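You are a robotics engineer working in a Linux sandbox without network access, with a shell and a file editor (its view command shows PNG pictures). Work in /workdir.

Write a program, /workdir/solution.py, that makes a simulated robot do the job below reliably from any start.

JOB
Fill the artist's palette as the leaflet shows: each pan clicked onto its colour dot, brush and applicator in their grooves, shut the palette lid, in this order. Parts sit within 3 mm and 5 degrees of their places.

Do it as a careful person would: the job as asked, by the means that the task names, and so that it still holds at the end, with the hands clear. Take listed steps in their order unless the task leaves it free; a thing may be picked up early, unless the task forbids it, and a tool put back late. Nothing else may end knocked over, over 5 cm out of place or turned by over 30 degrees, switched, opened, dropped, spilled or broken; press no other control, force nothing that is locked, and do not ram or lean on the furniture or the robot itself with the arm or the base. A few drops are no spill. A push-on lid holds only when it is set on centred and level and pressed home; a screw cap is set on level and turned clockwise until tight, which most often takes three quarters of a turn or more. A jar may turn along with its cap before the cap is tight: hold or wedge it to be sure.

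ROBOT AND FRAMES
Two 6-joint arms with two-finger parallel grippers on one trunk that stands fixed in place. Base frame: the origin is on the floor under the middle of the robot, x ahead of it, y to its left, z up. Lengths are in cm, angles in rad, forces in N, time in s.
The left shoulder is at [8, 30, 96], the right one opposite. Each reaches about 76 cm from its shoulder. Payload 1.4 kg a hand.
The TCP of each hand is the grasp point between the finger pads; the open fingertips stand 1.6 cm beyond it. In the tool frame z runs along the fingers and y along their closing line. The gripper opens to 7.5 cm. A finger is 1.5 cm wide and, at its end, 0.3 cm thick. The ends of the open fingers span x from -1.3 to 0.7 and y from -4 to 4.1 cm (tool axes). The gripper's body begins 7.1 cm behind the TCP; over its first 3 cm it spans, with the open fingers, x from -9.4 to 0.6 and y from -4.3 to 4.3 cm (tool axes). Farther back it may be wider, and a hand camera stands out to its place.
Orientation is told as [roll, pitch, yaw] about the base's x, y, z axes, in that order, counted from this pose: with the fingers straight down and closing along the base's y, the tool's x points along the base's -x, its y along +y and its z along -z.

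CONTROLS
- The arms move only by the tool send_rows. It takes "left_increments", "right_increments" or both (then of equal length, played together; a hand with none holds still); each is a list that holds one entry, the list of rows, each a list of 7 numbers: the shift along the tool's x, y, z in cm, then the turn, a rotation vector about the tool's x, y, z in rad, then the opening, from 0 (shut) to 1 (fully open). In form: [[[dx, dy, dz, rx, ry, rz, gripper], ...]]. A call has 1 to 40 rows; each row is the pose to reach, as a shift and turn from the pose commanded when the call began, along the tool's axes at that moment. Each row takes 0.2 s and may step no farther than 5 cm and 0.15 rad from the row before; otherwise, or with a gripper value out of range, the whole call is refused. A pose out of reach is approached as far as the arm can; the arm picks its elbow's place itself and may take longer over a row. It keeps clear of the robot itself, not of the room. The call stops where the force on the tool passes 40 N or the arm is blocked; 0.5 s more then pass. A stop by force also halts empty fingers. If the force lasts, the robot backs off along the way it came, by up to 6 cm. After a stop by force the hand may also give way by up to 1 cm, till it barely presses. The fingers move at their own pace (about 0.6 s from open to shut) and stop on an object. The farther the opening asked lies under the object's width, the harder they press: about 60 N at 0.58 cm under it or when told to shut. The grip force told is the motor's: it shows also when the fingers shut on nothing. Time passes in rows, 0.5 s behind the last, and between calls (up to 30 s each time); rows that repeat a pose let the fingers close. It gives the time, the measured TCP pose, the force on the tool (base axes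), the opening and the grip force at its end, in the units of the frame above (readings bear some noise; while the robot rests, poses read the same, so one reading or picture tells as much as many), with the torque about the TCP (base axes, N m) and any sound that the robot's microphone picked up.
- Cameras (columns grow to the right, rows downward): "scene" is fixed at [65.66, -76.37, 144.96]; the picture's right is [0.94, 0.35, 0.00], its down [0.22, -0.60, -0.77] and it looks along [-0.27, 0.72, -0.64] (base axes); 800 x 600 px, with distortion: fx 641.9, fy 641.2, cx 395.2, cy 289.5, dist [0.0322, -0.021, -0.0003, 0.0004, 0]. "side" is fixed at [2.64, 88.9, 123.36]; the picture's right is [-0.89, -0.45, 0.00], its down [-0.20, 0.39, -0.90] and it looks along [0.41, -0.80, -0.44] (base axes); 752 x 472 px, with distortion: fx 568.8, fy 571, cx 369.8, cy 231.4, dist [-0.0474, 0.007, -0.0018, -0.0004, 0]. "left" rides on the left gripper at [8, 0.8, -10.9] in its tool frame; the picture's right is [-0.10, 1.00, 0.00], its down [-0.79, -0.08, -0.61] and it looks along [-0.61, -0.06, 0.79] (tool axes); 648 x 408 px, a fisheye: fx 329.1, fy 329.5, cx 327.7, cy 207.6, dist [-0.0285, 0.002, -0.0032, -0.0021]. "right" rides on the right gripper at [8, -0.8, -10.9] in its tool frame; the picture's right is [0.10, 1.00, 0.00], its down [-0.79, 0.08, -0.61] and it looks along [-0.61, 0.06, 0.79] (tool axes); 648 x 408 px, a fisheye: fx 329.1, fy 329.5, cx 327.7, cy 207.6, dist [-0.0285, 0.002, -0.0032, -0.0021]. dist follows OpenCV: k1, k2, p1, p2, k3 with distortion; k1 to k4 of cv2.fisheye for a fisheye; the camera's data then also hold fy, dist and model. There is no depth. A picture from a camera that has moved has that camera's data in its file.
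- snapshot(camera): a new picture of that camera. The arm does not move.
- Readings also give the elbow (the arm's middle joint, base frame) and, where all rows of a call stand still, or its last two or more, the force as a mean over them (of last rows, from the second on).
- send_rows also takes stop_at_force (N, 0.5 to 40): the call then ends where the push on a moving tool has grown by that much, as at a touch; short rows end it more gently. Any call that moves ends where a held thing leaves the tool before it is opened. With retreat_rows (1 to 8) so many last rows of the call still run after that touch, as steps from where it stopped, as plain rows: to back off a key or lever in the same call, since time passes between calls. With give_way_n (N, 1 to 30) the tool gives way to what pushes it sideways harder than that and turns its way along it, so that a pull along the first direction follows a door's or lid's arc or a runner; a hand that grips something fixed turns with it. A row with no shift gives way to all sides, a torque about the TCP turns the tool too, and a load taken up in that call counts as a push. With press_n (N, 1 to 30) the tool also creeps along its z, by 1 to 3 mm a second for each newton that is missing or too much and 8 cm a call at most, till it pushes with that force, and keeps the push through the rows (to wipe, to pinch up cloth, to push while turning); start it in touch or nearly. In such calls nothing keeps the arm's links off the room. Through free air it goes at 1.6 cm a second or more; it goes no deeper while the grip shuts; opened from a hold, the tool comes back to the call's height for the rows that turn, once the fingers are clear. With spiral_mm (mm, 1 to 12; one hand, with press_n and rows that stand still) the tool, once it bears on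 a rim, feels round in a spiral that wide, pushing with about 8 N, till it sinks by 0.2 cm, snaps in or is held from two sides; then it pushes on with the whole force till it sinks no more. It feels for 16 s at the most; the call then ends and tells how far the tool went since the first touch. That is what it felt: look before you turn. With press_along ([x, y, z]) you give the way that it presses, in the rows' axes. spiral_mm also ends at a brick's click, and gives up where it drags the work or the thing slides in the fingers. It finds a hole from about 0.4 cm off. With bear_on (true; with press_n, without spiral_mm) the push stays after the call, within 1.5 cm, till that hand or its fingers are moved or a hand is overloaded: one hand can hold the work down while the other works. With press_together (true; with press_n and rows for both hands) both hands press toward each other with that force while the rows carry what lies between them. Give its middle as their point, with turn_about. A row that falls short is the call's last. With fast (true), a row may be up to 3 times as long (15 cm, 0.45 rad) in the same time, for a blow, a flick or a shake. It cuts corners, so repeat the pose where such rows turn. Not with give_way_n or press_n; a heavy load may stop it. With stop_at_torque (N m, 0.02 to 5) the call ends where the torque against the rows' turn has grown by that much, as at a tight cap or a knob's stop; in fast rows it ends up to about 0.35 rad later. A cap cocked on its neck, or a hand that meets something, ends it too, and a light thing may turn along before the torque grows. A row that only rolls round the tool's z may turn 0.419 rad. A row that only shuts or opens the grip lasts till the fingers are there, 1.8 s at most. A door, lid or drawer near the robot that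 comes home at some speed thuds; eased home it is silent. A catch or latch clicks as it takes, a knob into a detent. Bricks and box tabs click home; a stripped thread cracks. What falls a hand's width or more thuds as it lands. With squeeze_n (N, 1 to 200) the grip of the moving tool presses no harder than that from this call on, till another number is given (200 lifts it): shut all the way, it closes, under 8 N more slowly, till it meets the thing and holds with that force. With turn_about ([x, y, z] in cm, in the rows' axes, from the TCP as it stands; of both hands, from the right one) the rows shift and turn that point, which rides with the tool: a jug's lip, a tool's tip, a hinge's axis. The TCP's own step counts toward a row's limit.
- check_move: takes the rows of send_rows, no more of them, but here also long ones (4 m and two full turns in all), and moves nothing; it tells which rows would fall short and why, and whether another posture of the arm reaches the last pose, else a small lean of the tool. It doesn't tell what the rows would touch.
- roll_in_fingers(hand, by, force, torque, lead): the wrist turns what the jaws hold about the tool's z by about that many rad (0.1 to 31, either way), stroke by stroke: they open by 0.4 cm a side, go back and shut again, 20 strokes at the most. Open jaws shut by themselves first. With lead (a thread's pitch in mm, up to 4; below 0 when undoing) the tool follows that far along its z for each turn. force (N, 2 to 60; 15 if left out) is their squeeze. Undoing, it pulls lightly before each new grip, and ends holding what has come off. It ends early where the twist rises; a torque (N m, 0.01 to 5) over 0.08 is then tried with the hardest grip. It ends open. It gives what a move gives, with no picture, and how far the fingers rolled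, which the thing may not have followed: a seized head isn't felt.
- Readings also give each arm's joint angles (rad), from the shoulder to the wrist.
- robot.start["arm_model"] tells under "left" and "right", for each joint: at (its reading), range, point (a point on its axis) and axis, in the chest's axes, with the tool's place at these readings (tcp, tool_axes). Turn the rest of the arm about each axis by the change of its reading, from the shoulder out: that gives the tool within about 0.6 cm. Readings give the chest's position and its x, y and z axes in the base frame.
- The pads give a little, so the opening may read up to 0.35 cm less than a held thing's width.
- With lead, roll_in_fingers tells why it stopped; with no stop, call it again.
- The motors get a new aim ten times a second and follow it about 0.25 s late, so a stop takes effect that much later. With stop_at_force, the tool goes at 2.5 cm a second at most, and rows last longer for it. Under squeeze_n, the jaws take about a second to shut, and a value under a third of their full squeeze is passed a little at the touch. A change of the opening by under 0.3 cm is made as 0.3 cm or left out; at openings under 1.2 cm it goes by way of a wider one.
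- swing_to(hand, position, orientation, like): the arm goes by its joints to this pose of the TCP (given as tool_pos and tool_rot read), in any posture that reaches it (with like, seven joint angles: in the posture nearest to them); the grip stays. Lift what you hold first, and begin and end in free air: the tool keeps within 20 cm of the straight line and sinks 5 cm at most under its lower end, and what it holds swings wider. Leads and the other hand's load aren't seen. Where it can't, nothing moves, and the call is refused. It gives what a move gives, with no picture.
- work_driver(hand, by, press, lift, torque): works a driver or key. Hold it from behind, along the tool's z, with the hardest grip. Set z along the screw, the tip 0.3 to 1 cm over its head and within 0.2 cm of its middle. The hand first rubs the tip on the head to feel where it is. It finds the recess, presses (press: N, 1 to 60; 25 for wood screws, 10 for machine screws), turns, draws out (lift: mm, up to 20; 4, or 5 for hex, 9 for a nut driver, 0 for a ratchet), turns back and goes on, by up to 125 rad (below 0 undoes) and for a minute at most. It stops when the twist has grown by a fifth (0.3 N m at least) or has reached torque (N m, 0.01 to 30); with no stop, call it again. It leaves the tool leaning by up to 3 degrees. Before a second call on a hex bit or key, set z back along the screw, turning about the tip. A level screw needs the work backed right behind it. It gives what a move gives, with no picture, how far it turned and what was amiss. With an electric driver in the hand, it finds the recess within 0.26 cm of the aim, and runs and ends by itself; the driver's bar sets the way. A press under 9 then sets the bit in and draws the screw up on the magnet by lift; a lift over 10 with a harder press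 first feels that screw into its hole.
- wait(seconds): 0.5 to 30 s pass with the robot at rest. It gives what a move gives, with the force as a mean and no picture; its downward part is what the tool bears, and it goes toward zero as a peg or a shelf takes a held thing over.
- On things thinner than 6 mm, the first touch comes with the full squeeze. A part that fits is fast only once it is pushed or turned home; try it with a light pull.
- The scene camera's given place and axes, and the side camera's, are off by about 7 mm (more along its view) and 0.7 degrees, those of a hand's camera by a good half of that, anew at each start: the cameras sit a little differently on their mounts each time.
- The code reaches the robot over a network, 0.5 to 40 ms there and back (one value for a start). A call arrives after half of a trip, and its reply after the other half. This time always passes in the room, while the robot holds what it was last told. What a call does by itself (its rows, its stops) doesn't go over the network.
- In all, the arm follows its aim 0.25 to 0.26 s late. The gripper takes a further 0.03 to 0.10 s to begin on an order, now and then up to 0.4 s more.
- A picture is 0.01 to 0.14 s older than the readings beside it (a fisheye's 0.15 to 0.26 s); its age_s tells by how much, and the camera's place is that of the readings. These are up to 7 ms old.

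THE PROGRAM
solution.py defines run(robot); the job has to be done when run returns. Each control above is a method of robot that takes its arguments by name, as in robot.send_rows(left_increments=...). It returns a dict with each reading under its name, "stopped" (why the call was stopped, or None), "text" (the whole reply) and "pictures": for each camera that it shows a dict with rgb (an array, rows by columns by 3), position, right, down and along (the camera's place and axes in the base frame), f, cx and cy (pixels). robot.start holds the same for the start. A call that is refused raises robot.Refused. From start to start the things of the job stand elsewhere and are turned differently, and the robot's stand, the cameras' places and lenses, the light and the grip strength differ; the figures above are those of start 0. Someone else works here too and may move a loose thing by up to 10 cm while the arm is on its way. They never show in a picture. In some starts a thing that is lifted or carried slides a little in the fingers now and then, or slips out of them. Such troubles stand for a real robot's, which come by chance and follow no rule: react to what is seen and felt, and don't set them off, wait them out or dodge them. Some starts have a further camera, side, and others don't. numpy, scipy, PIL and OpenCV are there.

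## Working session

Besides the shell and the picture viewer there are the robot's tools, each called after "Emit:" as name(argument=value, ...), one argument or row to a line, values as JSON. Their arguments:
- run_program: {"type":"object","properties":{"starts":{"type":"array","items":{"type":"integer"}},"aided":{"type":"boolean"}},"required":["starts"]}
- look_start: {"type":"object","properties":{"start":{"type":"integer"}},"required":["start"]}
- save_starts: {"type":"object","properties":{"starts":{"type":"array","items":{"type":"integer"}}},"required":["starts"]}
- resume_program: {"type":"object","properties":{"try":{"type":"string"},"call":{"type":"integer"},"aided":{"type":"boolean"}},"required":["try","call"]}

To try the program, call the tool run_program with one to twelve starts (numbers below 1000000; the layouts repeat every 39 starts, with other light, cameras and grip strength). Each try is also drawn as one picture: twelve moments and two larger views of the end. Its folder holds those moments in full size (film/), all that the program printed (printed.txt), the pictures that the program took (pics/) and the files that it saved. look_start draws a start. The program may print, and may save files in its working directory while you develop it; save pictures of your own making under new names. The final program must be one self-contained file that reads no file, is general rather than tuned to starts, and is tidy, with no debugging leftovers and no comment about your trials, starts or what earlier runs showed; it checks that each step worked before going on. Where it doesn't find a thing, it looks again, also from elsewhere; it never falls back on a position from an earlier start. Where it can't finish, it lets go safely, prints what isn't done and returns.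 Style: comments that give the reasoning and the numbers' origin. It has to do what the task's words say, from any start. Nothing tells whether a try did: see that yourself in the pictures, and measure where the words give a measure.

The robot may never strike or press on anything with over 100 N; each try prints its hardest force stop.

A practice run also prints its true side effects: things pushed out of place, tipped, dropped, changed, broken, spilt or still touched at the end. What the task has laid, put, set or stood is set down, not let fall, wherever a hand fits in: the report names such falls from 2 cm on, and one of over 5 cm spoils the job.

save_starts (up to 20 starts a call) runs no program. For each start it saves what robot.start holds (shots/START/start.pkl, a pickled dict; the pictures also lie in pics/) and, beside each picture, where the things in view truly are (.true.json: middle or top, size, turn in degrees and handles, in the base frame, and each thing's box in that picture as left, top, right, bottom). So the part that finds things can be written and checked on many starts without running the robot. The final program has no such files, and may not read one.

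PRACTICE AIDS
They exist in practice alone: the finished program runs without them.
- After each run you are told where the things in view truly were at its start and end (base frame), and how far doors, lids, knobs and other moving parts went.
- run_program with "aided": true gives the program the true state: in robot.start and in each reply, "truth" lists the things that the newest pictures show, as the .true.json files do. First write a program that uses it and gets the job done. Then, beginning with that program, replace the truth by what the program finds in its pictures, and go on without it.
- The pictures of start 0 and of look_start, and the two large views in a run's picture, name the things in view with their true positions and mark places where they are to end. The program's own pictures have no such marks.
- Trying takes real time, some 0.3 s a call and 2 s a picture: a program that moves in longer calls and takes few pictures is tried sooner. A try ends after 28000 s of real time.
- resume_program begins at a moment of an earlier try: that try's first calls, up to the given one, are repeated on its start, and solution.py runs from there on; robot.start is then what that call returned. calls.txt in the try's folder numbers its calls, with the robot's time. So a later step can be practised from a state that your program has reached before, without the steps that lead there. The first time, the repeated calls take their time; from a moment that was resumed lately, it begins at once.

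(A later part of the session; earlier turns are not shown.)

```bash
cd /workdir && cat w/src/e_plan.py
```

```text
# -------------------------------------------------------------------- planning

TRAVEL_Z = 2.5      # fingertips over the palette; what slips out from there falls under 3.5 cm
GRIP_DEPTH = 0.5    # of the fingertips under a part's top, so that it enters its well while still held
BEAM = (-30, -44, 0), (16, 44, 87)      # corners, in the base frame, of what carries the arms
LID_BERTH = 0.7     # extra room while settling on a part: a touch on the open lid levers the palette out of its nest
CAGE = 5.5          # the opening with which the fingers straddle the lid's edge
RAKE_GAP = 0.8      # between the finger and the part as it comes down behind it
TILTS = np.radians(np.arange(-27, 52, 3))       # of a grip; beyond these the camera would meet the table
GRIP_REACH = 69.0   # from an arm's base, at the last of these tilts


def hand_spheres(opening):
    """Middles (tool axes) and radii of spheres that cover the hand, with a margin."""
    spheres = []
    for z in (1.6, 0.9, 0.0, -1.2, -2.9, -4.0, -5.0):
        slant, thick = (np.interp(-z, -FINGER[:, 0], FINGER[:, i]) for i in (1, 2))
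        radius = min(0.6, 0.08 + 0.2 * (1.6 - z))
        edge = TIP_CORNER if z == 1.6 else 0.65
        for x, y in ((slant, 0.3), ((slant + edge) / 2, thick / 2), (edge, thick)):
            spheres += [(x, side * (opening / 2 + y), z, radius) for side in (-1, 1)]
    spheres += [(x, y, -7.7, 1.8) for x in (-8.4, -5.8, -3.0, -0.4) for y in (-3.7, -1.2, 1.2, 3.7)]    # rail
    spheres += [(-4.4, 0, z, 3.7) for z in (-11.5, -14.0, -16.6)]                                      # motors
    spheres += [(1.5, 0, -12.0, 2.4), (5.0, 0, -12.0, 2.4), (8.8, -0.8, -12.0, 2.3), (8.8, 0.8, -12.0, 2.3)]
    return np.array(spheres)[:, :3], np.array(spheres)[:, 3]


def box(low, high, origin=0.0, axes=np.eye(3)):
    """A box between two corners, which are given in these axes from this origin."""
    low, high = np.array(low, float), np.array(high, float)
    return origin + axes @ (low + high) / 2, axes, (high - low) / 2


def box_distance(points, middle, axes, half):
    d = np.abs((points - middle) @ axes) - half
    return np.linalg.norm(np.maximum(d, 0), axis=-1) + np.minimum(d.max(-1), 0)


def guard_room(side, q):
    """Room to the beam as the robot reckons it, which stops any row that leaves none.

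    It goes by the readings, takes the fingers as open, and the rail's ends as 1.2 cm wider.
    """
    tcp, axes = forward(q)
    near = tcp[:, 0] < 26
    middles, radii = hand_spheres(FULL_OPENING)
    points = BASES[side] + tcp[near, None] + middles @ axes[near].transpose(0, 2, 1)
    room = np.full(len(q), np.inf)
    room[near] = (box_distance(points, *box(*BEAM)) - radii - 1.2 * (middles[:, 0] < -8)).min(-1) - 0.2
    return room


def lid_box(angle):
    return box((-LID_LENGTH, -LID_WIDTH / 2, 0), (0, LID_WIDTH / 2, LID_THICKNESS), HINGE, rot(1, angle))


def leaflet_box(foot, edge):
    """The leaflet, from the x of its foot and the y of its right edge; it may stand turned by 3 degrees."""
    return box((-0.3, 0, 0), (12, 44, 31), np.array([foot, edge, TABLE_Z]), rot(2, 0.04) @ rot(1, LEAFLET_LEAN))


def arm_boxes(arm, pose):
    """Boxes round a hand at a pose and round its three links, with 2 cm to spare."""
    q, axes = arm.model.joints(pose) + arm.model.x[:6], pose_axes(pose)
    boxes = [box((-11.5, -6.5, -22), (12.5, 6.5, 0), pose[:3], axes)]
    joint = pose[:3] + axes @ (WRIST - TIP)
    for pitch, length in zip(link_pitches(q)[::-1], (WRIST_LINK, FOREARM, UPPER_ARM)):
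        axes = rot(2, q[0]) @ rot(1, pitch)
        boxes.append(box((-6, -6, -length), (6, 6, 0), joint, axes))
        joint = joint - length * axes[:, 2]
    return boxes


def hidden_by(obstacle, eye, points):
    middle, axes, half = obstacle
    start, rays = (eye - middle) @ axes, (points - eye) @ axes + 1e-9
    ends = np.stack([(-half - start) / rays, (half - start) / rays])
    return ends.min(0).max(-1) < np.minimum(ends.max(0).min(-1), 1)


class Room:
    """What the arms must keep clear of, and ways round it."""

    def __init__(self, origin, parts, arms):
        self.parts, self.arms = parts, arms
        self.lid = LID_OPEN
        self.helper, self.stroke = None, None           # the arm that bears the lid, and its poses on the way down
        self.stretching = False                         # whether an arm may reach with its elbow all but straight
        self.leaflet = leaflet_box(12, -10)             # room for it to spare, until it is located
        self.whim = 0.0                                 # after setbacks, chance has a say in which grip is best
        self.beam = box(*BEAM, -origin)
        self.boxes = [self.beam, box((FIXTURE[0], FIXTURE[2], -9), (FIXTURE[1], FIXTURE[3], 0)),
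                      box((-40, TABLE[3], -9), (50, 90, 12))]               # things on the next table
        self.boxes += [box((-5, -5, -10), (6, 5, 7), base - origin) for base in BASES.values()]

    def with_lid(self, angle, helper=None, stroke=None):
        """The same room as it would be with the lid at this angle."""
        room = copy(self)
        room.lid, room.helper, room.stroke = angle, helper, stroke
        return room

    def stretched(self):
        room = copy(self)
        room.stretching = True
        return room

    def opened(self):
        return self if self.lid > LID_WIDE else self.with_lid(LID_OPEN)

    def free_arms(self):
        return [arm for arm in self.arms if arm is not self.helper]

    def hides(self, eye, points):
        return hidden_by(self.leaflet, eye, points) | hidden_by(self.beam, eye, points)

    def clearance(self, arm, poses, opening, part=None):
        """How far the arm stays from everything but the part that it works on; -9 where it can't take a pose."""
        q = arm.model.joints(poses)
        reached = np.all((q > JOINT_LOW + 0.02) & (q < JOINT_HIGH - 0.04), -1)
        reached &= self.stretching | (q[..., 2] > ELBOW_BENT)
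        result = np.full(reached.shape, -9.0)
        if not reached.any():
            return result
        guarded = guard_room(arm.side, q[reached])
        q, poses = q[reached] + arm.model.x[:6], poses[reached]
        middles, radii = hand_spheres(opening)
        middles = np.concatenate([middles, arm.load, [WRIST]]) - TIP
        points = poses[:, None, :3] + middles @ pose_axes(poses).transpose(0, 2, 1)
        # The wrist link and the forearm's front half, back from the wrist.
        _, forearm, link = (np.stack([np.sin(p) * np.cos(q[:, 0]), np.sin(p) * np.sin(q[:, 0]), np.cos(p)], -1)
                            for p in link_pitches(q))
        links = [points[:, -1] - a * link - b * forearm for a, b in ((3.7, 0), (7.4, 0), (7.4, 4), (7.4, 8), (7.4, 12))]
        points = np.concatenate([points[:, :-1], np.stack(links, 1)], 1)
        radii = np.r_[radii, np.zeros(len(arm.load)), [4.0] * len(links)]
        distance = points[..., 2] - TABLE_Z
        other_arm = [] if self.helper in (None, arm) else arm_boxes(self.helper, self.stroke[-1])
        for obstacle in self.boxes + other_arm + [self.leaflet]:
            distance = np.minimum(distance, box_distance(points, *obstacle))
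        distance = np.minimum(distance, box_distance(points, *lid_box(self.lid)) - (LID_BERTH if part else 0))
        low = points[..., 2] - radii < 3
        for other in self.parts:
            if other.place is not None and other is not part:
                beside = distance_to(other.kind.body, other.place, points[low])
                over = points[low][:, 2] - other.place[2] - other.kind.height
                gap = np.hypot(np.maximum(beside, 0), np.maximum(over, 0)) + np.minimum(np.maximum(beside, over), 0)
                distance[low] = np.minimum(distance[low], gap)
        result[reached] = np.minimum((distance - radii).min(-1), guarded)
        return result

    def facing(self, arm, poses):
        """The same poses, with their angles counted so that the wrist turns the short way."""
        offset = poses[..., :2] - arm.model.stand()[0][:2]
        heading = np.arctan2(offset[..., 1], offset[..., 0])
        poses = np.array(poses)
        poses[..., 3] = heading + wrap(poses[..., 3] - heading)
        poses[..., 5] = poses[..., 3] - heading - wrap(poses[..., 3] - poses[..., 5] - heading)
        return poses

    def way(self, arm, goal, margin=0.9):
        """Rows of poses from the arm's pose to a goal: straight, else by two random trees that meet."""
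        ends = np.array([arm.pose, goal])

        def room(poses):
            # A new calibration or a stop may leave the arm's own pose just outside its limits.
            return np.maximum(self.clearance(arm, poses, arm.opening), np.where(span(ends[0], poses) < 3, -0.5, -9))

        end_room = np.maximum(room(ends), -0.5) - 0.15

        def free(a, b):
            poses = line(a, b, 1.2)
            needed = np.minimum(margin, np.min(end_room + 0.1 * span(poses[:, None], ends), 1))
            return np.all(room(poses) >= needed)

        path = list(ends) if free(*ends) else self.grow_trees(arm, ends, free)
        rows = []
        while len(path) > 1:
            ahead = next(i for i in range(len(path) - 1, 0, -1) if i == 1 or free(path[0], path[i]))
            # The arm trails its command by a row and more, so it goes slowly where it is tight
            # and pauses at corners.
            poses = line(path[0], path[ahead], 0.5)
            progress = np.cumsum(0.5 / np.clip(1.2 + room(poses), 1.2, 3.0))
            rows += [*poses[np.flatnonzero(np.diff(np.ceil(progress)))], poses[-1], poses[-1]]
            path = path[ahead:]
        return rows

    def grow_trees(self, arm, ends, free):
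        trees = [[[end]] for end in ends]               # each node is the path from the root to it
        low, high = ends.min(0), ends.max(0)
        for count in range(3000):
            # Stay close at first, and low with a load.
            wider = np.array([1, 1, 0.05 if len(arm.load) else 0.6, 0.06, 0.02, 0]) * min(25, 5 + count / 20)
            wider[2] += max(0, count - 600) / 100
            target = RANDOM.uniform(low - wider * [1, 1, 0, 1, 1, 1], high + wider)
            for index in (count % 2, 1 - count % 2):
                node = min(trees[index], key=lambda path: span(path[-1], target))
                if index == count % 2:
                    target = line(node[-1], target, 12)[0]
                if not free(node[-1], target):
                    break
                trees[index].append(node + [target])
            else:
                return trees[0][-1] + trees[1][-1][-2::-1]
        raise Setback(f"the {arm.side} arm has no free way")

    def grips(self, arm, part, place, skew=0.0, short=0.0):
        """Poses that hold a part at a place, and their costs, by tilt and by turn against the part."""
        kind = part.kind
        count = 24 if kind.body.round else 4 if kind.pan else 2
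        turns = np.arange(count) * 2 * np.pi / count + skew
        poses = self.facing(arm, grip_pose(kind, place, turns, TILTS[:, None], short))
        costs = np.full(poses.shape[:2], np.inf)
        at_home = place is part.home
        # In its well a part is let go with the fingertips just over the plate.
        lifts = np.r_[0.15 * at_home, np.linspace(1.2, max(1.2, TRAVEL_Z - place[2] - kind.height + GRIP_DEPTH), 3)]
        # Askew, the pads would jam on a blusher's short sides instead of turning it.
        for width in {kind.body.width} if skew or short else set(grip_width(kind, turns)):
            these = grip_width(kind, turns) == width
            opening = width + 0.9 if at_home else open_for(width, skew)
            room = self.clearance(arm, raised(poses[:, these], lifts[:, None, None]), opening, part)
            costs[:, these] = np.where(room.min(0) > 0, 0.6 / (0.5 + room[1:].min(0).clip(0, 1)), np.inf)
        costs[self.hides(arm.model.eyes(poses) + 2.2 * UP, place[:3] + [-1.5, 0, 1])] = np.inf
        # Outward tilt lowers the camera, whose flatter view then tells less about where things are,
        # and with the elbow under 0.95 rad the hand settles ever less evenly. Both matter most at the wells.
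        q, tilt = arm.model.joints(poses), poses[..., 4]
        strain = (tilt / np.where(tilt > 0, 0.25, 0.45)) ** 2 + ((0.95 - q[..., 2]).clip(0) / 0.18) ** 2
        costs += strain * (1 if at_home else 0.15) + 0.15 * q[..., 5] ** 2 + self.whim * RANDOM.random(costs.shape)
        if kind.body.round:
            best = np.arange(len(TILTS))[:, None], costs.argmin(1)[:, None]
            return poses[best], costs[best]
        return poses, costs

    def picks(self, part, place):
        """Each free arm's grips on a part, and whether they are rough ones; None if there are none.

        A long part far out is gripped roughly by its near end. If its sides face the
        wrong way it is gripped askew, and turns as the pads close.
        """
        skews = (0, 0.3, -0.3, 0.55, -0.55)[:3 if part.kind.pan else 5]
        shorts = (0, 1.3, 1.8)[:2 + self.stretching]
        for skew, short in [(0, 0)] if part.kind.body.round else product(skews, shorts):
            grips = {arm: self.grips(arm, part, place, skew, short) for arm in self.free_arms()}
            if any(np.isfinite(costs).any() for _, costs in grips.values()):
                return grips, bool(skew or short)

    def spots(self, part):
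        """Free places on the table to set a part down, those near the palette first."""
        points = grid(np.add(TABLE, [5, -20, 5, -5]), TABLE_Z, 5.0).reshape(-1, 3)
        free = ~within(FIXTURE, points, part.kind.body.length / 2 + 2.5)
        for other in self.parts:
            if other.place is not None and other is not part:
                free &= distance_to(other.kind.body, other.place, points) > part.kind.body.length / 2 + 3
        points = sorted(points[free], key=lambda p: np.linalg.norm(p - [-10, -10, 0]))[:30]
        yaws = [0] if part.kind.body.round else np.arange(8) * np.pi / 4
        return [np.r_[point, yaw] for point in points for yaw in yaws]

    def next_leg(self, part):
        """The best next move toward a part's well: arm, pick pose, the pose that sets it down, and if that is home.

        A part is set down with the tilt and turn that it was taken with. Where that
        does not suit its well, it goes to a spot from which it can be taken anew.
        """
        def best(starts, ends):
            options = []
            for arm, (picks, pick_costs) in starts.items():
                drops, costs = ends[arm]
                index = np.unravel_index(np.argmin(pick_costs + costs), costs.shape)
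                options.append(((pick_costs + costs)[index], arm, picks[index], drops[index], ends is homes))
            return min(options, key=lambda option: option[0])

        here, rough = self.picks(part, part.place) or (None, False)
        if here is None:
            return None
        opened = self.opened()
        homes = {arm: opened.grips(arm, part, part.home) for arm in self.arms}
        cost, *leg = best(here, homes)
        # If it may sit crooked in the fingers, or the lid is in the way, it goes to the table first.
        if rough or within(FIXTURE, part.place) or self is not opened:
            cost = np.inf
        # A second leg is worth it only if it makes the work at the well clearly easier.
        detour = 1.5
        least = detour + 1 + sum(min(costs.min() for _, costs in grips.values()) for grips in (here, homes))
        for spot in self.spots(part):
            if cost <= least + 1:
                break
            retakes = {arm: opened.grips(arm, part, spot) for arm in self.arms}
            drops = retakes if self is opened else {arm: self.grips(arm, part, spot) for arm in here}
            first, *first_leg = best(here, drops)
            total = first + detour + best(retakes, homes)[0]
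            if total < cost:
                cost, leg = total, first_leg
        return leg if np.isfinite(cost) else None

    def slides_free(self, part, places):
        """At which places a part would lie clear of the nest, the leaflet and the other parts."""
        points = places[..., None, :3] + put(part.kind.body.outline(0.8)[0], part.place * [0, 0, 0, 1])
        room = np.minimum(box_distance(points, *self.leaflet), box_distance(points, *self.boxes[1]))
        for other in self.parts:
            if other.place is not None and other is not part:
                room = np.minimum(room, distance_to(other.kind.body, other.place, points))
        room = room.min(-1)
        return room >= np.minimum(0.5, room[..., :1] - 0.05)

    def rake(self, part, margin, partway):
        """Arm and poses that push a part, with the shut fingers, to where it can be gripped.

        They may come at any slant, which reaches farther and lower than a grip does.
        With partway, a push that only brings it nearer to the arm or to the palette's side will do.
        """
        starts, ways = raking_poses(part, RANDOM.uniform([-2.1, 0, -2.4], [2.1, 1.25, 2.4], (90000, 3)))
        lengths = np.arange(7.0)[:, None]
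        pushes = {}                     # the best for each arm, direction and length
        for arm in self.free_arms():
            fit = np.flatnonzero(self.clearance(arm, starts, 0) > 0)[:600]
            poses = starts[fit, None] + lengths * np.pad(ways[fit], ((0, 0), (0, 3)))[:, None]
            shifts = np.maximum(lengths - RAKE_GAP, 0) * ways[fit, None]
            low, high = (self.clearance(arm, raised(poses, z), 0, part) for z in (0, 1.2))
            room = np.minimum.accumulate(np.where((low > 0) & self.slides_free(part, part.place[:3] + shifts),
                                                  high, -9), 1)
            worth = room.clip(0, 1) - poses[..., 4]
            for i, length in sorted(np.argwhere(room[:, 3:] > margin) + [0, 3], key=lambda at: worth[tuple(at)]):
                direction = round(np.arctan2(ways[fit[i], 1], ways[fit[i], 0]) / 0.3)
                pushes[arm, direction, length] = arm, self.facing(arm, poses[i, :length + 1]), shifts[i, length]
        for arm, poses, shift in sorted(pushes.values(), key=lambda push: len(push[1])):
            # It must be within reach also if it stays 1 cm behind.
            if all(self.picks(part, part.place + np.r_[shift - behind * unit(shift), 0]) for behind in (1, 0)):
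                return arm, poses

        def gain(push):
            arm, _, shift = push
            side = np.array([4, FIXTURE[3] + 5] if arm.side == "left" else [4, FIXTURE[2] - 5])
            ends = part.place[:2] + np.outer([0, 1], shift[:2])
            too_far = np.maximum(np.linalg.norm(ends - arm.model.stand()[0][:2], axis=1), GRIP_REACH)
            return (np.linalg.norm(ends - side, axis=1) + 3 * too_far) @ [1, -1]

        push = max(pushes.values(), key=gain, default=None)
        return push[:2] if partway and push and gain(push) > 1.2 else None

    def lid_stroke(self, arms, goal):
        """Arm, angle reached and poses that take the lid as far as can be toward an angle.

        The open fingers straddle its edge, so they lead it either way and bear it
        where it would fall. The hand keeps its direction all through a stroke.
        """
        angles = np.linspace(self.lid, goal, 2 + int(abs(goal - self.lid) / 0.06))
        count = 40000
        radius, y, yaw, tilt, roll = RANDOM.uniform(
            [9, -60, -2.2, 0.2, -np.pi], [25, 40, 2.2, 1.7, np.pi], (count, 5)).T
        # Spots that fall outside the lid are drawn in to lie just inside its edge.
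        inset = RANDOM.uniform(1.2, 2.5, count)
        radius, y = np.minimum(radius, LID_LENGTH - inset), np.clip(y, PLATE[2] + inset, PLATE[3] - inset)
        radial, outward = -rot(1, angles)[..., 0], rot(1, angles)[..., 2]
        poses = np.zeros((count, len(angles), 6)) + np.stack([0 * y, y, 0 * y, yaw, tilt, roll], -1)[:, None]
        poses[..., :3] += HINGE * [1, 0, 1] + radius[:, None, None] * radial + LID_THICKNESS / 2 * outward
        half = CAGE / 2 * pose_axes(poses[:, 0])[..., 1]
        inside = np.minimum(LID_LENGTH - radius[:, None] - np.abs(half @ radial.T),
                            (np.minimum(y - PLATE[2], PLATE[3] - y) - np.abs(half[:, 1]))[:, None])
        straddles = (inside > 0.8) & (np.abs(half @ outward.T) > LID_THICKNESS / 2 + 0.8)
        strokes = []
        for arm in arms:
            alive, least = np.arange(count), np.full(count, 1.0)
            for i, angle in enumerate(angles):
                alive = alive[straddles[alive, i]]
                room = self.with_lid(angle)
                least[alive] = np.minimum(least[alive], room.clearance(arm, poses[alive, i], CAGE))
                alive = alive[least[alive] > 0.3]
                drawn_back = room.clearance(arm, backed_off(poses[alive, i], 5), CAGE)
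                if i == 0:
                    alive = alive[drawn_back > 0.8]
                elif (drawn_back > 0.5).any():
                    ends = alive[drawn_back > 0.5]
                    # Far from the hinge it takes least force; the arm's own side leaves room for the other.
                    best = ends[np.argmax(least[ends] + 0.03 * (radius + y * np.sign(BASES[arm.side][1]))[ends])]
                    strokes.append((i + 3 * least[best], arm, angles[i], self.facing(arm, poses[best, :i + 1])))
        return max(strokes, key=lambda stroke: stroke[0] + 2 * (stroke[2] == goal))[1:] if strokes else None


def backed_off(poses, distance):
    """Poses drawn back along the fingers."""
    return poses - distance * np.concatenate([pose_axes(poses)[..., 2], 0 * poses[..., 3:]], -1)


def raking_poses(part, angles):
    """Poses, for these hand angles, with a flat of the shut fingers behind a part; and the ways they push.

    The flats are the two sides and the straight edge, each between two of the fingers' four long edges.
    """
    edges = finger_pieces(0)[[[0], [0], [4], [4]], [[1, 5], [2, 6], [2, 6], [1, 5]]] - TIP
    flats = np.arange(len(angles)) % 3
    poses = np.pad(angles, ((0, 0), (3, 0)))
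    axes = pose_axes(poses)
    normals = np.einsum("nij,nj->ni", axes, np.array([[0, 1, 0], [0, -1, 0], [1, 0, 0]])[flats])
    ways = unit(normals * [1, 1, 0])
    # The lowest corner passes 3 mm over the table; the flat meets the part just under its top.
    poses[:, 2] = TABLE_Z + 0.3 - (axes[:, 2] @ edges[:, 0].T).min(1)
    tips, backs = np.einsum("nij,nekj->knei", axes, edges[np.array([[0, 1], [2, 3], [3, 0]])[flats]])
    rise = TABLE_Z + part.kind.height - 0.2 - poses[:, 2, None, None] - tips[..., 2:]
    touch = np.mean(tips + np.clip(rise / (backs - tips)[..., 2:], 0, 1) * (backs - tips), 1)
    behind = np.max(-ways @ (put(part.kind.body.outline()[0], part.place) - part.place[:3]).T, 1) + RAKE_GAP
    poses[:, :2] = (part.place[:3] - behind[:, None] * ways - touch)[:, :2]
    # A flat that faces up would get under the part, and one within 30 degrees of the table would ride over it.
    upright = (normals[:, 2] < 0.3) & (normals[:, 2] > -0.87)
    return poses[upright], ways[upright]


def open_for(width, skew):
    """The opening with which the fingers come down round a part: 8 mm of room a side."""
    return width + 1.6 + 2.7 * abs(skew)


def grip_width(kind, turn):
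    return np.where(np.abs(np.sin(turn)) > 0.7, kind.body.length, kind.body.width)


def grip_pose(kind, place, turn, tilt, short):
    """The pose that holds a part short of its centre of weight, with the lowest corner at GRIP_DEPTH."""
    yaw, tilt = np.broadcast_arrays(place[3] + turn, tilt)
    centre = put(np.array([-1.0 if kind is BRUSH else 0, 0, 0]), place)
    # Tilted, the fingertip's edge bears only near its lower corner.
    ahead = np.clip(tilt, -0.3, 0.3) * np.cos(tilt) - short
    z = centre[2] + kind.height - GRIP_DEPTH + TIP_CORNER * np.abs(np.sin(tilt))
    return np.stack([centre[0] + ahead * np.cos(yaw), centre[1] + ahead * np.sin(yaw), z, yaw, tilt, 0 * z], -1)
```

```bash
cd /workdir && sed -n 1,330p w/src/f_job.py
```

```text
# --------------------------------------------------------------------- the job

# The palette may stand anywhere on the table before the robot; this is the middle of the search.
SEARCH_MIDDLE, SEARCH_REACH = np.array([45.0, 15.0, 75.4]), 22
CALIBRATION_VIEWS = 10
BAND_CONTRAST = 8   # grey levels; a stick's band shows 20 to 40, the bare groove next to none
RIM_Z = -0.15       # a held part's underside that gets lower than this has entered its well
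HOVER = 0.3         # of a held part's underside over the palette while it is lined up


class Job:
    def __init__(self, robot):
        self.robot = robot
        self.parts = [Part(*entry) for entry in LEAFLET]
        self.arms = [Arm(robot, side) for side in BASES]
        self.room = None
        self.working = None             # the arm that is out of its parking place
        self.fixed_cameras = {}         # name: place, axes and colour cast
        self.lost_at = None             # where the hand was at the last setback
        self.troubled = False           # whether a setback has yet to be cleared up
        self.shut = False

    # ---- getting ready

    def prepare(self):
        self.use(None)
        for arm in self.arms:
            self.swing_to_parking(arm)
        origin, views = self.find_palette(), []
        dev(f"origin {origin}")  #dev
        for arm in self.arms:           # the second arm sets out from what the first has found
            self.room = Room(origin, self.parts, self.arms)
            arm.model = Calibration(arm.side, origin)
            arm.pose = self.parking_pose(arm)
            views += self.calibrate(arm)
            origin = BASES[arm.side] - arm.model.stand()[0]
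        origin = np.mean([BASES[arm.side] - arm.model.stand()[0] for arm in self.arms], 0)
        self.room = Room(origin, self.parts, self.arms)
        self.adopt_fixed_cameras(origin)
        leaflet = locate_leaflet(views, self.parts)
        if leaflet:
            self.room.leaflet = leaflet_box(*leaflet)
        self.search(self.parts, views + self.fixed_views())

    @staticmethod
    def parking(arm):
        """High up and turned outward, clear of the other arm and of the scene camera's view."""
        heading = rot(2, 0.85 if arm.side == "left" else -0.85)
        return heading @ [24.0, 0, 4.0], heading @ FINGERS_DOWN

    def parking_pose(self, arm):
        tcp, axes = self.parking(arm)
        return np.r_[arm.model.stand()[0] + tcp + axes @ TIP, np.arctan2(tcp[1], tcp[0]), 0, 0]

    def swing_to_parking(self, arm):
        """Park an arm without a plan: up over everything, or as far as it goes, then by the robot's own swing."""
        tcp, axes = arm.command
        with suppress(Setback):
            arm.send(inverse(np.r_[tcp[:2], 7.0], axes)[None])
        arm.swing(*self.parking(arm))

    def use(self, arm):
        """Park the arm that was at work, if it is not this one."""
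        if self.working not in (None, arm):
            self.working.move(self.room.way(self.working, self.parking_pose(self.working)))
        self.working = arm

    def find_palette(self):
        """The palette's origin in the base frame, to a centimetre or two."""
        def pictures():
            fixed = [name for name in ("scene", "side") if name in self.robot.start["pictures"]]
            for name in fixed:
                yield self.robot.start["pictures"][name]
                yield self.robot.snapshot(camera=name)["pictures"][name]
            for arm, inward in zip(self.arms, (-1, 1)):
                for heading in (0.3, 0.8):
                    arm.swing(rot(2, inward * heading) @ [20, 0, 6.0], rot(2, inward * heading) @ FINGERS_DOWN)
                    picture = self.robot.snapshot(camera=arm.side)["pictures"][arm.side]
                    arm.swing(*self.parking(arm))
                    yield picture

        for picture in pictures():
            view, score = search_palette(as_told(picture, SEARCH_MIDDLE), self.parts, SEARCH_REACH, [0], [0])
            dev(f"palette score {score:.2f}")  #dev
            if score > 0.55:
                return picture["position"] - view.position
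        raise Setback("no camera shows the palette")

    def adopt_fixed_cameras(self, origin):
        """Place the fixed cameras that show the palette by it, which takes out most of their error."""
        for name in ("scene", "side"):
            if name in self.robot.start["pictures"]:
                picture = self.robot.snapshot(camera=name)["pictures"][name]
                view, score = search_palette(as_told(picture, origin), self.parts, 4, [0], [0])
                if score > 0.5:
                    self.fixed_cameras[name] = view.position, view.axes, colour_cast(view)

    def fixed_views(self):
        return [View(balanced(self.robot.snapshot(camera=name)["pictures"][name], cast), position, axes)
                for name, (position, axes, cast) in self.fixed_cameras.items()]

    def lookouts(self, arm, targets, margin, lean=0.0):
        """Random free poses, and how sharply each would show targets that face up, or lean toward the robot."""
        radius, heading, z, turn, tilt = RANDOM.uniform(
            [18, -1.5, 4, -1.6, lean - 0.35], [60, 1.5, 20, 1.6, lean + 0.7], (4000, 5)).T
        base = arm.model.stand()[0]
        poses = np.stack([base[0] + radius * np.cos(heading), base[1] + radius * np.sin(heading), z,
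                          heading + turn, tilt, 0 * z], -1)
        poses = poses[within(TABLE, poses, 3)]
        poses = poses[self.room.clearance(arm, poses, FULL_OPENING) > margin]
        blank = arm.view(self.robot.start["pictures"][arm.side], arm.q, FULL_OPENING)
        views = (View(blank.picture, *arm.model.camera(q), blank.hidden) for q in arm.model.joints(poses))
        return poses, np.array([self.sharpness(view, targets, rot(1, -lean) @ UP) for view in views])

    def sharpness(self, view, points, normal=UP):
        """Pixels per cm with which a view shows points; the lid's frame and pane halve their worth."""
        shown = view.shows(view.project(points)) & (unit(view.position - points) @ normal > 0.4)
        shown &= ~self.room.hides(view.position, points)
        return shown * sharpness(view, points, normal) / (1 + hidden_by(lid_box(self.room.lid), view.position, points))

    def look_from(self, arm, pose, margin=0.9):
        """The view from a pose; None if no way leads there."""
        self.use(arm)
        arm.opening = FULL_OPENING
        try:
            way = self.room.way(arm, raised(pose, 1.2), margin)
        except Setback:
            return None
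        arm.settle(pose, way)
        return arm.look()

    def fix_camera(self, view):
        """The view as the palette alone places it, and the covariance; by a wide search if need be, else None."""
        _, step, covariance, share = fit_palette(view, self.parts, np.array([0.5, 0.03]), (8, 5, 3, 2, 2))
        if share < 0.65:
            view, _ = search_palette(view, self.parts, 5, (-1.5, 0, 1.5), np.radians([-6, -3, 0, 3, 6]))
            view = fit_palette(view, self.parts, np.array([1, 0.06]), (10, 8, 5, 3, 2))[0]
            _, step, covariance, share = fit_palette(view, self.parts, np.array([1, 0.06]), (3, 2, 2))
        return (view.moved(step), covariance) if share >= 0.65 else None

    def corrected(self, view):
        """A calibrated view, corrected by the palette's edges if they show.

        It is mostly within a millimetre or two, but twice that where a gear's play has changed sides.
        """
        fits = [fit_palette(view, self.parts, np.array(spread), reaches)
                for spread, reaches in (((0.15, 0.003), (4, 3, 2, 2)), ((0.3, 0.006), (10, 6, 4, 3, 2, 2)))]
        fixed, _, _, share = fits[int(fits[1][3] > fits[0][3] + 0.05)]
        dev(f"  palette share {fits[0][3]:.2f} {fits[1][3]:.2f}", 1 + (share > 0.55))  #dev
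        return fixed if share > 0.45 else view

    def calibrate(self, arm):
        """Look at the palette in very different postures. Gives the views, for the search for parts."""
        wells = np.array([part.home[:3] for part in self.parts])
        poses, sharp = self.lookouts(arm, wells, 2.5)
        worth = np.minimum(sharp, 9).mean(1)
        poses = poses[worth > 0.6 * np.sort(worth)[-20]]
        postures = arm.model.joints(poses) * [2, 1.5, 1.5, 1, 1, 0.6]
        novelty = np.full(len(poses), 9.0)
        taken = []
        for _ in range(3 * CALIBRATION_VIEWS):
            # The first moves may be off by 4 cm, so they keep that far from everything.
            margin = max(1.5, 5.0 - 1.2 * len(arm.model.fixes))
            room = self.room.clearance(arm, poses, FULL_OPENING)
            slant = 0 if taken else np.abs(poses[:, 4])         # the very first look is an upright one
            best = np.argmax(np.where(room > margin, novelty, 0) + 0.01 * room - 0.3 * slant)
            novelty = np.minimum(novelty, np.linalg.norm(postures - postures[best], axis=1))
            view = self.look_from(arm, poses[best], margin)
            if view is None:
                continue
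            taken.append((view.picture, arm.q, arm.gap))
            fix = self.fix_camera(view)
            if fix:
                dev(f"  cal {arm.side} {poses[best]} off {fix[0].position - view.position} {np.degrees(turn_vector(fix[0].axes @ view.axes.T))}")  #dev
                arm.model.add(arm.q, *fix)
                arm.pose = arm.actual()
            if len(arm.model.fixes) == CALIBRATION_VIEWS:
                break
        else:
            raise Setback(f"the {arm.side} camera does not show the palette clearly")
        tips = locate_fingertips([View(picture, *arm.model.mount()) for picture, _, _ in taken], FULL_OPENING)
        if tips is None:
            raise Setback(f"the {arm.side} camera does not show the fingertips")
        arm.model.tips = taken[0][0], tips
        arm.model.fit()
        dev_model(arm)  #dev
        arm.cast = np.median([colour_cast(arm.view(*shot)) for shot in taken], 0)
        return [arm.view(*shot) for shot in taken]

    # ---- finding parts

    def sightings(self, view, area=TABLE, strays=()):
        """The loose parts that a view shows on the table, and the strays among them on the palette."""
        found = find_parts(view, [part for part in self.parts if not part.done], area)
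        if strays:
            found += find_parts(view, strays, FIXTURE, on_palette=True)
        for sighting in found:
            # The fixed cameras are placed to 7 mm only, so a hand's camera has the better word.
            sighting.quality *= 1 if view.picture["model"] == "fisheye" else 0.45
        return [s for s in found if not self.room.hides(view.position, s.place[:3] + UP)
                and all(distance_to(p.kind.body, p.home, s.place) > -0.6 for p in self.parts
                        if p.done and p.kind is s.kind and mismatch(s.tone, p, s.shade) < 3.5)]

    def note(self, sightings, last_places, wanted):
        """Update the parts' places. One that isn't wanted is moved only on the word of a good sighting."""
        named = name_sightings(sightings, last_places)
        for part, sighting in named.items():
            if part in wanted or sighting.quality > 5:
                part.place = sighting.place
        return named

    def search(self, wanted, views, near=None):
        """Find these parts: in the given views, then from wherever most of the unseen table shows."""
        cells = grid(np.add(TABLE, [2, -9, 2, -2]), TABLE_Z + 1, 3.0).reshape(-1, 3)
        unseen = np.ones(len(cells))
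        if near is not None:
            apart = np.linalg.norm((cells - near[:3])[:, :2], axis=1)
            unseen = 0.02 + np.exp(-0.5 * (apart / 8) ** 2) + 5 * (apart < 3)
        last_places = {part: part.place for part in self.parts if not part.done}
        strays = wanted if near is not None and within(FIXTURE, near, 12) else ()
        found, options = [], None

        def chance(sharp):
            return np.clip((sharp - 2.5) / 5, 0, 0.7)

        for looks in range(16):
            for view in views:
                found += self.sightings(view, strays=strays)
                unseen *= 1 - chance(self.sharpness(view, cells)) * (view.picture["model"] == "fisheye")
            named = self.note(found, last_places, wanted)
            missing = [part for part in wanted if part not in named or named[part].quality < 3.5 - 0.5 * looks]
            dev(f"search: missing {[(p.name, p in named) for p in missing]} unseen {unseen.sum():.0f}")  #dev
            if not missing:
                break
            if looks == 0:
                for part in missing:
                    if part in named:       # glimpsed: a closer look is due
                        unseen += 10 * (np.linalg.norm(cells - part.place[:3], axis=1) < 3)
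                options = {arm: self.lookouts(arm, cells, 1.5) for arm in self.room.free_arms()}
            gains = {arm: chance(sharp) @ unseen * (1.2 if arm is self.working else 1)
                     for arm, (_, sharp) in options.items()}
            arm = max(gains, key=lambda a: gains[a].max())
            poses, sharp = options[arm]
            views = list(filter(None, [self.look_from(arm, poses[gains[arm].argmax()])]))
            sharp[gains[arm].argmax()] = 0
            if looks % 5 == 1:
                views += self.fixed_views()
        for part in wanted:
            if part not in named:
                part.place = None
        dev_parts(self)  #dev

    def spot(self, arm, part):
        """Look for a part under the hand, and farther if it is gone. Gives how far off it lay."""
        view, before = arm.look(), part.place
        x, y = before[:2]
        last_places = {other: other.place for other in self.parts if not other.done}
        # Whatever has been put beside it is noted too, so that the fingers keep clear of it.
        found = self.sightings(view, (x - 9, x + 9, y - 9, y + 9))
        found += filter(None, [confirm(view, part, before, expected=True)])
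        if part not in self.note(found, last_places, [part]):
            dev(f"  spot: {part.name} not there {part.vouched}")  #dev
            if part.vouched:
                return 0.0
            self.search([part], [view], before)
            part.vouched = part.place is not None and np.linalg.norm((part.place - before)[:2]) < 0.6
            return np.inf
        period = 2 * np.pi if part.kind is BRUSH else np.pi
        part.place[3] = before[3] + (0 if part.kind.body.round else wrap(part.place[3] - before[3], period))
        dev(f"  spot moved {part.place - before} {dev_truth(part, part.place)}", 1 + (np.linalg.norm(part.place - before) < 0.5))  #dev
        return np.linalg.norm((part.place - before) * [1, 1, 0, part.kind.lever])

    # ---- moving parts

    def attempt(self, what, step):
        """Clear up after the last setback, then take a step. Gives whether it went well."""
        try:
            self.recover()
            step()
            return True
        except (Setback, self.robot.Refused, ValueError) as setback:    # the last from a choice among none
            print(f"{what}: {setback}")
            dev(f"SETBACK {what}: {setback} {traceback.format_exc() if isinstance(setback, ValueError) else ''}")  #dev
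            self.troubled = True
            return False

    def fill_palette(self):
        """All pans, then the brush, then the applicator. A pan that fails gets a second turn after the others."""
        pans, sticks = self.parts[:-2], self.parts[-2:]
        for pan in pans * 2:
            self.fill(pan)
        for _ in range(3):
            for stick in sticks:
                if all(part.done for part in self.parts[:self.parts.index(stick)]):
                    self.fill(stick)
            if not all(part.done for part in self.parts):
                break
            if self.attempt("last look", lambda: self.inspect(sticks)):
                return
        raise Setback("the palette is not full")

    def fill(self, part):
        """Bring one part into its well, starting over from where it lies after each setback."""
        setbacks = 0
        for steps in range(30):
            if part.done or setbacks == 6:
                break
            self.room.whim = 0.7 * (setbacks + steps // 8)
            setbacks += not self.attempt(part.name, lambda: self.advance(part))

    def inspect(self, sticks):
        """No snap holds the sticks, so see that they still lie in their grooves."""
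        arm = self.working or self.arms[0]
        poses, sharp = self.lookouts(arm, np.array([stick.home[:3] for stick in sticks]), 2)
        view = self.look_from(arm, poses[sharp.min(1).argmax()]) or arm.look()
        view = self.corrected(view)
        for stick in sticks:
            place, contrast = slide_stick(view, stick, stick.home, 2.0)
            dev(f"inspect {stick.name} {place - stick.home} {contrast:.1f}")  #dev
            if contrast < BAND_CONTRAST or np.linalg.norm(place - stick.home) > 0.6:
                stick.done, stick.place, self.lost_at = False, None, stick.home
                raise Setback(f"the {stick.name} does not show in its groove")

    def advance(self, part):
        """Do the next thing that brings a part nearer to its well."""
        if part.place is None:
            self.search([part], [], self.lost_at)
        if part.place is None:
            raise Setback("it is nowhere to be seen")
        for room, push in self.approaches():
```

```bash
cd /workdir && sed -n 330,660p w/src/f_job.py; cat w/src/z_run.py
```

```text
        for room, push in self.approaches():
            plan = room.rake(part, *push) if push else room.next_leg(part)
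            if plan and (room.lid, room.helper) != (self.room.lid, self.room.helper):
                return self.arrange_lid(room)
            if plan:
                self.room.stretching = room.stretching
                return self.rake(part, *plan) if push else self.carry(part, *plan)
        self.search([part], [], part.place)     # a poor view may have misplaced it
        raise Setback("it lies out of reach")

    def approaches(self):
        """Ways to get at a part, the surest first: the room's state, and for a push its margin and if part way will do.

        A part may lie behind the lid or too far out. A grip is surer than a push,
        and the less the lid has to be moved for either, the better.
        """
        def stretched(rooms):
            return [room.stretched() for room in rooms]

        now, grip, push = self.room, [None], [(0.6, False)]
        now.stretching = False
        standing = [now] + [now.with_lid(lid) for lid in LID_STAYS if lid < now.lid - 0.1]
        yield from product([now.opened(), *standing], grip)
        if now.whim < 1:                # after two setbacks, pushes get their turn first
            yield from product(stretched(standing), grip)
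        yield from product(standing, push)
        strokes = {arm: now.with_lid(LID_START).lid_stroke([arm], LID_LOW) for arm in self.arms if not now.helper}
        borne = [now.with_lid(stroke[1], arm, stroke[2]) for arm, stroke in strokes.items() if stroke]
        yield from product(borne, grip)
        yield from product(borne, push)
        for way in (grip, push, [(0.4, True)], [(0.1, True)]):
            yield from product(stretched(borne + standing), way)

    def recover(self):
        """After a setback, set down what is still held, right where the hand is, and park the arm.

        Each move goes as far as it can, since whatever stopped the arm may still be in its way.
        """
        arm, troubled, self.troubled = self.working, self.troubled, False
        if not troubled or arm is None:
            return
        self.lost_at = arm.pose = arm.actual()
        if len(arm.load) and arm.gap > 0.5:
            corners = arm.pose[:3] + (arm.load - TIP) @ pose_axes(arm.pose).T
            floor = 0 if within(FIXTURE, corners).any() else TABLE_Z
            with suppress(Setback):
                arm.move(line(arm.pose, raised(arm.pose, min(0, floor - corners[:, 2].min())), 0.4))
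        with suppress(Setback):
            self.release(arm, min(FULL_OPENING, arm.gap + 1))
        with suppress(Setback):
            self.use(None)
        self.swing_to_parking(arm)
        arm.pose, self.working = self.parking_pose(arm), None

    def rake(self, part, arm, poses):
        """Push a part along the table. A close look comes first, lest the finger land on its rim."""
        dev(f"{part.name}: {arm.side} rakes {poses[0]} by {(poses[-1] - poses[0])[:2]} lid {np.degrees(self.room.lid):.0f}")  #dev
        before = part.place
        self.search([part], [], before)
        if part.place is None or np.linalg.norm((part.place - before)[:2]) > 0.4:
            return
        self.use(arm)
        arm.opening = 0
        arm.settle(poses[0], self.room.way(arm, raised(poses[0], 1.5)), rise=1.5, tolerance=0.2)
        dev_shot(arm)  #dev
        back = poses[-1] + 0.6 * (poses[0] - poses[1])
        part.place = part.place + np.r_[poses[-1, :3] - poses[1, :3], 0]
        arm.move([*line(poses[0], poses[-1], 0.3), poses[-1], poses[-1]])
        dev(f"  raked, tip off {(arm.actual() - arm.pose)[:3]}")  #dev
        dev_shot(arm)  #dev
        arm.move([back, *line(back, raised(back, 1.5), 0.5)])
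        expected = part.place  #dev
        self.search([part], [], part.place)
        dev(f"  part off {None if part.place is None else part.place - expected}")  #dev

    def carry(self, part, arm, pick, drop, home):
        """Take a part with the pose pick and set it down with the pose drop, on the table or at home."""
        kind, planned, turn = part.kind, part.place, pick[3] - part.place[3]
        width, skew = float(grip_width(kind, turn)), 0 if kind.body.round else wrap(turn, np.pi / 2)
        dev(f"{part.name}: {arm.side} {pick[:2].round()} tilt {np.degrees(pick[4]):.0f} skew {skew:.2f} to {'home' if home else drop[:2]} t={arm.clock:.0f}")  #dev
        self.use(arm)
        arm.opening = open_for(width, skew)
        above = raised(pick, TRAVEL_Z - pick[2])
        arm.settle(raised(above, -0.6), self.room.way(arm, above), rise=0.6)
        if self.spot(arm, part) > 1.0:
            return
        pick = carried(pick, planned, part.place)
        if self.room.clearance(arm, raised(pick, np.array([0, 1.2])), arm.opening, part).min() < -0.35:
            return                      # something now lies where a finger was to go
        arm.settle(pick, rise=1.6, tolerance=0.15, lever=2)
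        arm.grip(0)
        part.vouched = False
        self.check_grip(arm, width, skew)
        # The pads centre the part and square it to their faces; along them it stays where it lay.
        miss = (arm.actual() - pick)[:3] @ rot(2, pick[3]) * [1, 0, 1]
        dev(f"  gripped gap {arm.gap} miss {miss}", 2)  #dev
        held, part.place = part.place + [0, 0, 0, skew], None
        arm.load = (put(kind.body.outline(1.5)[0], held) - pick[:3]) @ pose_axes(pick) + TIP
        laid, drop = carried(held, pick, drop), drop + np.r_[rot(2, drop[3]) @ miss, 0, 0, 0]
        arm.move(line(pick, raised(pick, TRAVEL_Z + 0.4 - pick[2]), 0.8))
        lift = WELL_DEPTH + HOVER if home else 0.4
        arm.settle(raised(drop, lift), self.room.way(arm, raised(drop, TRAVEL_Z - drop[2])),
                   rise=max(0.8, TRAVEL_Z - drop[2] - lift), tolerance=0.3 if home else np.inf)
        if home:
            return self.seat(arm, part, drop, width)
        self.check_grip(arm, width, skew)
        arm.move(line(arm.pose, raised(drop, -0.4 if within(FIXTURE, held) else -0.15), 0.2))
        self.release(arm, open_for(width, skew))
        part.place = np.r_[laid[:2], TABLE_Z, laid[3]]

    def check_grip(self, arm, width, skew=0.0):
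        # The pads give by up to 0.35 cm.
        if not width - 0.45 < arm.gap < width + 0.25 + 2 * abs(skew):
            raise Setback(f"the fingers are {arm.gap:.1f} cm apart, not {width:.1f}")

    def release(self, arm, opening):
        arm.load = np.zeros((0, 3))
        arm.grip(opening)
        arm.move(line(arm.pose, raised(arm.pose, max(0.5, TRAVEL_Z + 0.5 - arm.pose[2])), 0.6))

    def seat(self, arm, part, pose, width):
        """Put a held part into its well, for which this is the pose, and press it home."""
        arm.heard = ""
        try:
            self.insert(arm, part, (part.home, pose), width)
            self.release(arm, width + 0.9)
            if not (part.kind.pan and "snap" in arm.heard):
                self.press_home(arm, part, pose)
        finally:
            # Whatever else happened, a pan that has snapped is never gripped again: it would lift the palette.
            part.done |= part.kind.pan and "snap" in arm.heard
            if part.done:
                part.place = part.home

    def look_round(self, arm, part, place):
        """The hand's view and pose as the palette shows them, leaving aside what a part at this place covers."""
        view, pose = arm.look(), arm.actual()
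        rims = View(view.picture, view.position, view.axes, view.hidden.copy())
        rims.hide(np.concatenate([put(part.kind.body.outline(0.8, 0.3)[0], place, z) for z in (0, part.kind.height)]))
        fixed = self.corrected(rims)
        turn = fixed.axes @ view.axes.T
        pose[:4] = *(fixed.position + turn @ (pose[:3] - view.position)), pose[3] + turn_vector(turn)[2]
        return View(view.picture, fixed.position, fixed.axes, view.hidden), pose

    def see_held(self, arm, part, hold, bearing=False):
        """A hold is a part's place and the hand's pose that goes with it. Gives the present one, as seen.

        One picture can't tell near and high from far and low, unless the part is bearing on the well's rim.
        """
        view, pose = self.look_round(arm, part, carried(*hold, arm.actual()))
        expected, spread = carried(*hold, pose), (0.25, 0.25, 0.06, 0.01)
        dev(f"  bearing at {expected[2]:.2f} {dev_truth(part, expected)}", 1 + (expected[2] < -0.25)) if bearing else 0  #dev
        if bearing and expected[2] > RIM_Z:
            expected[2], spread = 0.0, (0.3, 0.3, 0.01, 0.01)
        if part.kind.pan:
            place, share = fit_part(view, part, expected, spread, (10, 6, 3, 2, 2))
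            closing = pose_axes(pose)[:, 1]     # along this line the pads centre it better than a picture can
            place[:3] -= closing * ((place - expected)[:3] @ closing)
        else:
            place, share = slide_stick(view, part, expected, 2.0)
        if share < (0.3 if part.kind.pan else BAND_CONTRAST):
            place = expected
        dev(f"  held at {(place - part.home) * [1, 1, 1, 57.3 * (part.kind.lever > 0)]} share {share:.2f} inhand {np.r_[(place - expected)[:3] @ rot(2, pose[3]), 57.3 * (place - expected)[3]]} model {(pose - arm.actual())[:3]} {dev_truth(part, place)}", 1 + (share > 0.25 and np.linalg.norm(place - expected) < 0.3 and not (bearing and expected[2] == 0)))  #dev
        dev_held(arm, part, expected, place, place)  #dev
        return place, pose

    def insert(self, arm, part, hold, width):
        """Line a held part up with its well in pictures that show both, and lower it till it is seen to enter."""
        lever, hover = part.kind.lever, part.home + [0, 0, WELL_DEPTH + HOVER, 0]
        tries = 0
        for looks in range(12):
            self.check_grip(arm, width)
            hold, reached = self.see_held(arm, part, hold), arm.actual()
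            # The rims lead in by half a millimetre more than the wells' own room.
            if np.linalg.norm((hover - hold[0]) * [1, 1, 0, lever]) < 0.06 + 0.015 * looks or looks == 11:
                arm.move(line(arm.pose, raised(arm.pose, part.home[2] - hold[0][2] - 0.1), 0.2))
                with arm.pushing(4):
                    hold, reached = self.see_held(arm, part, hold, bearing=True), arm.actual()
                tries += 1
                # A part that is gripped low down is let go when the fingertips meet the plate.
                tips = hold[1][2] - TIP_CORNER * abs(np.sin(reached[4]))
                if hold[0][2] < RIM_Z or tips < 0.1 or tries == 3 or looks == 11:
                    return
            goal = hover if lever else np.r_[hover[:3], hold[0][3]]
            arm.settle(carried(reached, hold[0], goal), tolerance=0.05, lever=lever)

    def press_home(self, arm, part, pose):
        """See that a part lies at its well, then press it down with the shut fingertips."""
        kind = part.kind
        view, _ = self.look_round(arm, part, part.home + [0, 0, 0.3, 0])
        start = part.home + [0, 0, 0.1 * kind.pan, 0]           # a pan stands on its catch till it is pressed
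        place, share = fit_part(view, part, start, (0.3, 0.3, 0.02, 0.03), (8, 5, 3, 2))
        error = np.linalg.norm((place - part.home) * [1, 1, 0, kind.lever])
        dev(f"  released after {sum(h['name'] == part.name for h in DEV['held'])}: err {place - start} share {share:.2f} {dev_truth(part, place)}", 1 + (error < 0.15 and share > 0.3))  #dev
        part.place, part.vouched = np.r_[place[:2], ON_PALETTE_Z, place[3]], True
        # Pressed, a pan finds its way in from several millimetres off.
        if error > (0.8 if kind.pan else 0.35):
            raise Setback(f"it lies {error:.1f} cm off its well")
        if not kind.pan and slide_stick(view, part, part.home, 0.6)[1] < BAND_CONTRAST:
            part.place = None
            raise Setback("it does not show in its groove")
        top = part.home[2] + kind.height + TIP_CORNER * abs(np.sin(pose[4]))
        arm.opening = 0
        arm.settle(raised(pose, top + 0.5 - pose[2]), rise=1.2)
        arm.move(line(arm.pose, raised(arm.pose, -0.55), 0.2))
        if kind.pan:
            # Most pans snap at 16 N, but the joints' friction may take half of a push.
            for force in (16, 23, 30, 36):
                with arm.pushing(force):
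                    dev(f"  push {force} heard {arm.heard}", 1 + (force <= 16))  #dev
                    if "snap" in arm.heard:
                        break
        else:
            with arm.pushing(7):
                proud = self.look_round(arm, part, part.home)[1][2] - top
                dev(f"  stick proud {proud:.2f} {dev_truth(part, part.home)}")  #dev
            part.done = proud < 0.15    # with one end on the rim it holds the fingertips 0.25 higher
        arm.move(line(arm.pose, raised(arm.pose, TRAVEL_Z + 0.5 - arm.pose[2]), 0.8))
        if not (part.done or "snap" in arm.heard):
            raise Setback("it has not gone home")

    # ---- the lid

    def lead_lid(self, goal, arms):
        """Lead the lid toward an angle with one stroke. Gives the arm, still at the lid, and its poses."""
        stroke = self.room.lid_stroke(arms, goal)
        if stroke is None:
            raise Setback("no hand reaches the lid")
        arm, reached, poses = stroke
        dev(f"lid {np.degrees(self.room.lid):.0f} to {np.degrees(reached):.0f}: {arm.side} {poses[0]}")  #dev
        self.use(arm)
        arm.opening = CAGE
        arm.move(self.room.way(arm, backed_off(poses[0], 5)))
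        arm.move([*line(arm.pose, poses[0], 0.8), poses[0], *poses, *[poses[-1]] * 3])
        self.room.lid = reached
        dev_shot(arm)  #dev
        return arm, poses

    def leave_lid(self, arm):
        """Draw the fingers off the lid's edge, and see where it has got to."""
        arm.move(line(arm.pose, backed_off(arm.pose, 5), 0.3))
        self.see_lid(arm)

    def see_lid(self, arm):
        """Find the lid's angle; if the clasp does not show, look where it should be and where it may have fallen."""
        views = [arm.look(), *self.fixed_views()]
        for angle in (self.room.lid, self.room.lid, 0, LID_OPEN, np.pi / 2, None):
            seen = locate_lid(views)
            if seen is not None:
                self.room.lid = LID_OPEN if seen > LID_OPEN - 0.1 else max(seen, 0)
                return
            if angle is not None:
                views += filter(None, [self.look_from(arm, self.clasp_lookout(arm, angle), 2)])
        raise Setback("no camera shows the lid's clasp")

    def clasp_lookout(self, arm, angle):
        """A pose that shows the clasp at this angle from across its arc; 7 pixels a cm are enough."""
        clasp = on_lid(CLASP + np.outer([-5, 0, 5], [0, 1, 0]), angle)
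        poses, sharp = self.lookouts(arm, clasp, 3, min(angle, 0.6))
        along_arc = unit(arm.model.eyes(poses) - clasp[1]) @ rot(1, angle) @ UP
        return poses[np.argmax(np.minimum(sharp.min(1), 7) * (1 - along_arc ** 2))]

    def swing_lid(self, goal):
        """Stand the lid at an angle that the hinge holds, or lay it back on its stop."""
        for strokes in range(1, 7):
            if self.room.lid < LID_STAYS[-1] / 2:
                raise Setback("the lid has fallen shut")
            if abs(goal - self.room.lid) < 0.1 or min(goal, self.room.lid) > LID_WIDE:
                return
            # The lid trails the middle between the fingers by 1 to 8 degrees, so they go beyond.
            beyond = 0.06 * min(strokes, 3) * np.sign(goal - self.room.lid)
            self.leave_lid(self.lead_lid(min(goal + beyond, LID_OPEN), self.arms)[0])
        raise Setback("the lid does not follow the fingers")

    def arrange_lid(self, room):
        """Take the lid toward the state that it has in that room."""
        if self.room.helper:
            self.lift_lid()
        elif room.helper:
            self.swing_lid(LID_START)
            self.room.helper, self.room.stroke = self.lead_lid(LID_LOW, [room.helper])
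            self.working = None
        else:
            self.swing_lid(room.lid)

    def lift_lid(self):
        """If a hand bears the lid, let it go back up the way it came."""
        arm, stroke = self.room.helper, self.room.stroke
        if arm:
            self.use(arm)
            self.room.lid, self.room.helper = LID_START, None
            arm.move([*stroke[::-1], *[stroke[0]] * 3])
            self.leave_lid(arm)

    def shut_lid(self):
        """Lower the lid on a finger, and draw that out when it is all but down."""
        def lower():
            if self.room.lid > LID_STAYS[-1] / 2:
                self.swing_lid(min(self.room.lid, LID_STAYS[-1]))
                self.leave_lid(self.lead_lid(0.05, self.arms)[0])
            else:
                self.see_lid(self.working or self.arms[0])

        for _ in range(4):
            self.shut = self.attempt("lid", lower) and self.room.lid < 0.07
            if self.shut:
                return
        raise Setback("the lid is not seen to be shut")

    # ---- the whole

    def work(self):
        if not any(self.attempt("getting ready", self.prepare) for _ in range(3)):
            raise Setback("the arms are not calibrated")
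        self.fill_palette()
        self.shut_lid()

    def withdraw(self):
        """Leave the lid standing by itself and the hands parked."""
        if self.room:
            self.lift_lid()
            self.use(None)
def run(robot):
    job = Job(robot)
    job.attempt("stopped", job.work)
    for _ in range(3):
        if job.attempt("withdrawing", job.withdraw):
            break
    left = [f"the {part.name} is not in its place" for part in job.parts if not part.done]
    left += ["the lid is not shut"] * (not job.shut)
    print("Not done: " + "; ".join(left) if left else "The palette is filled and shut.")
```

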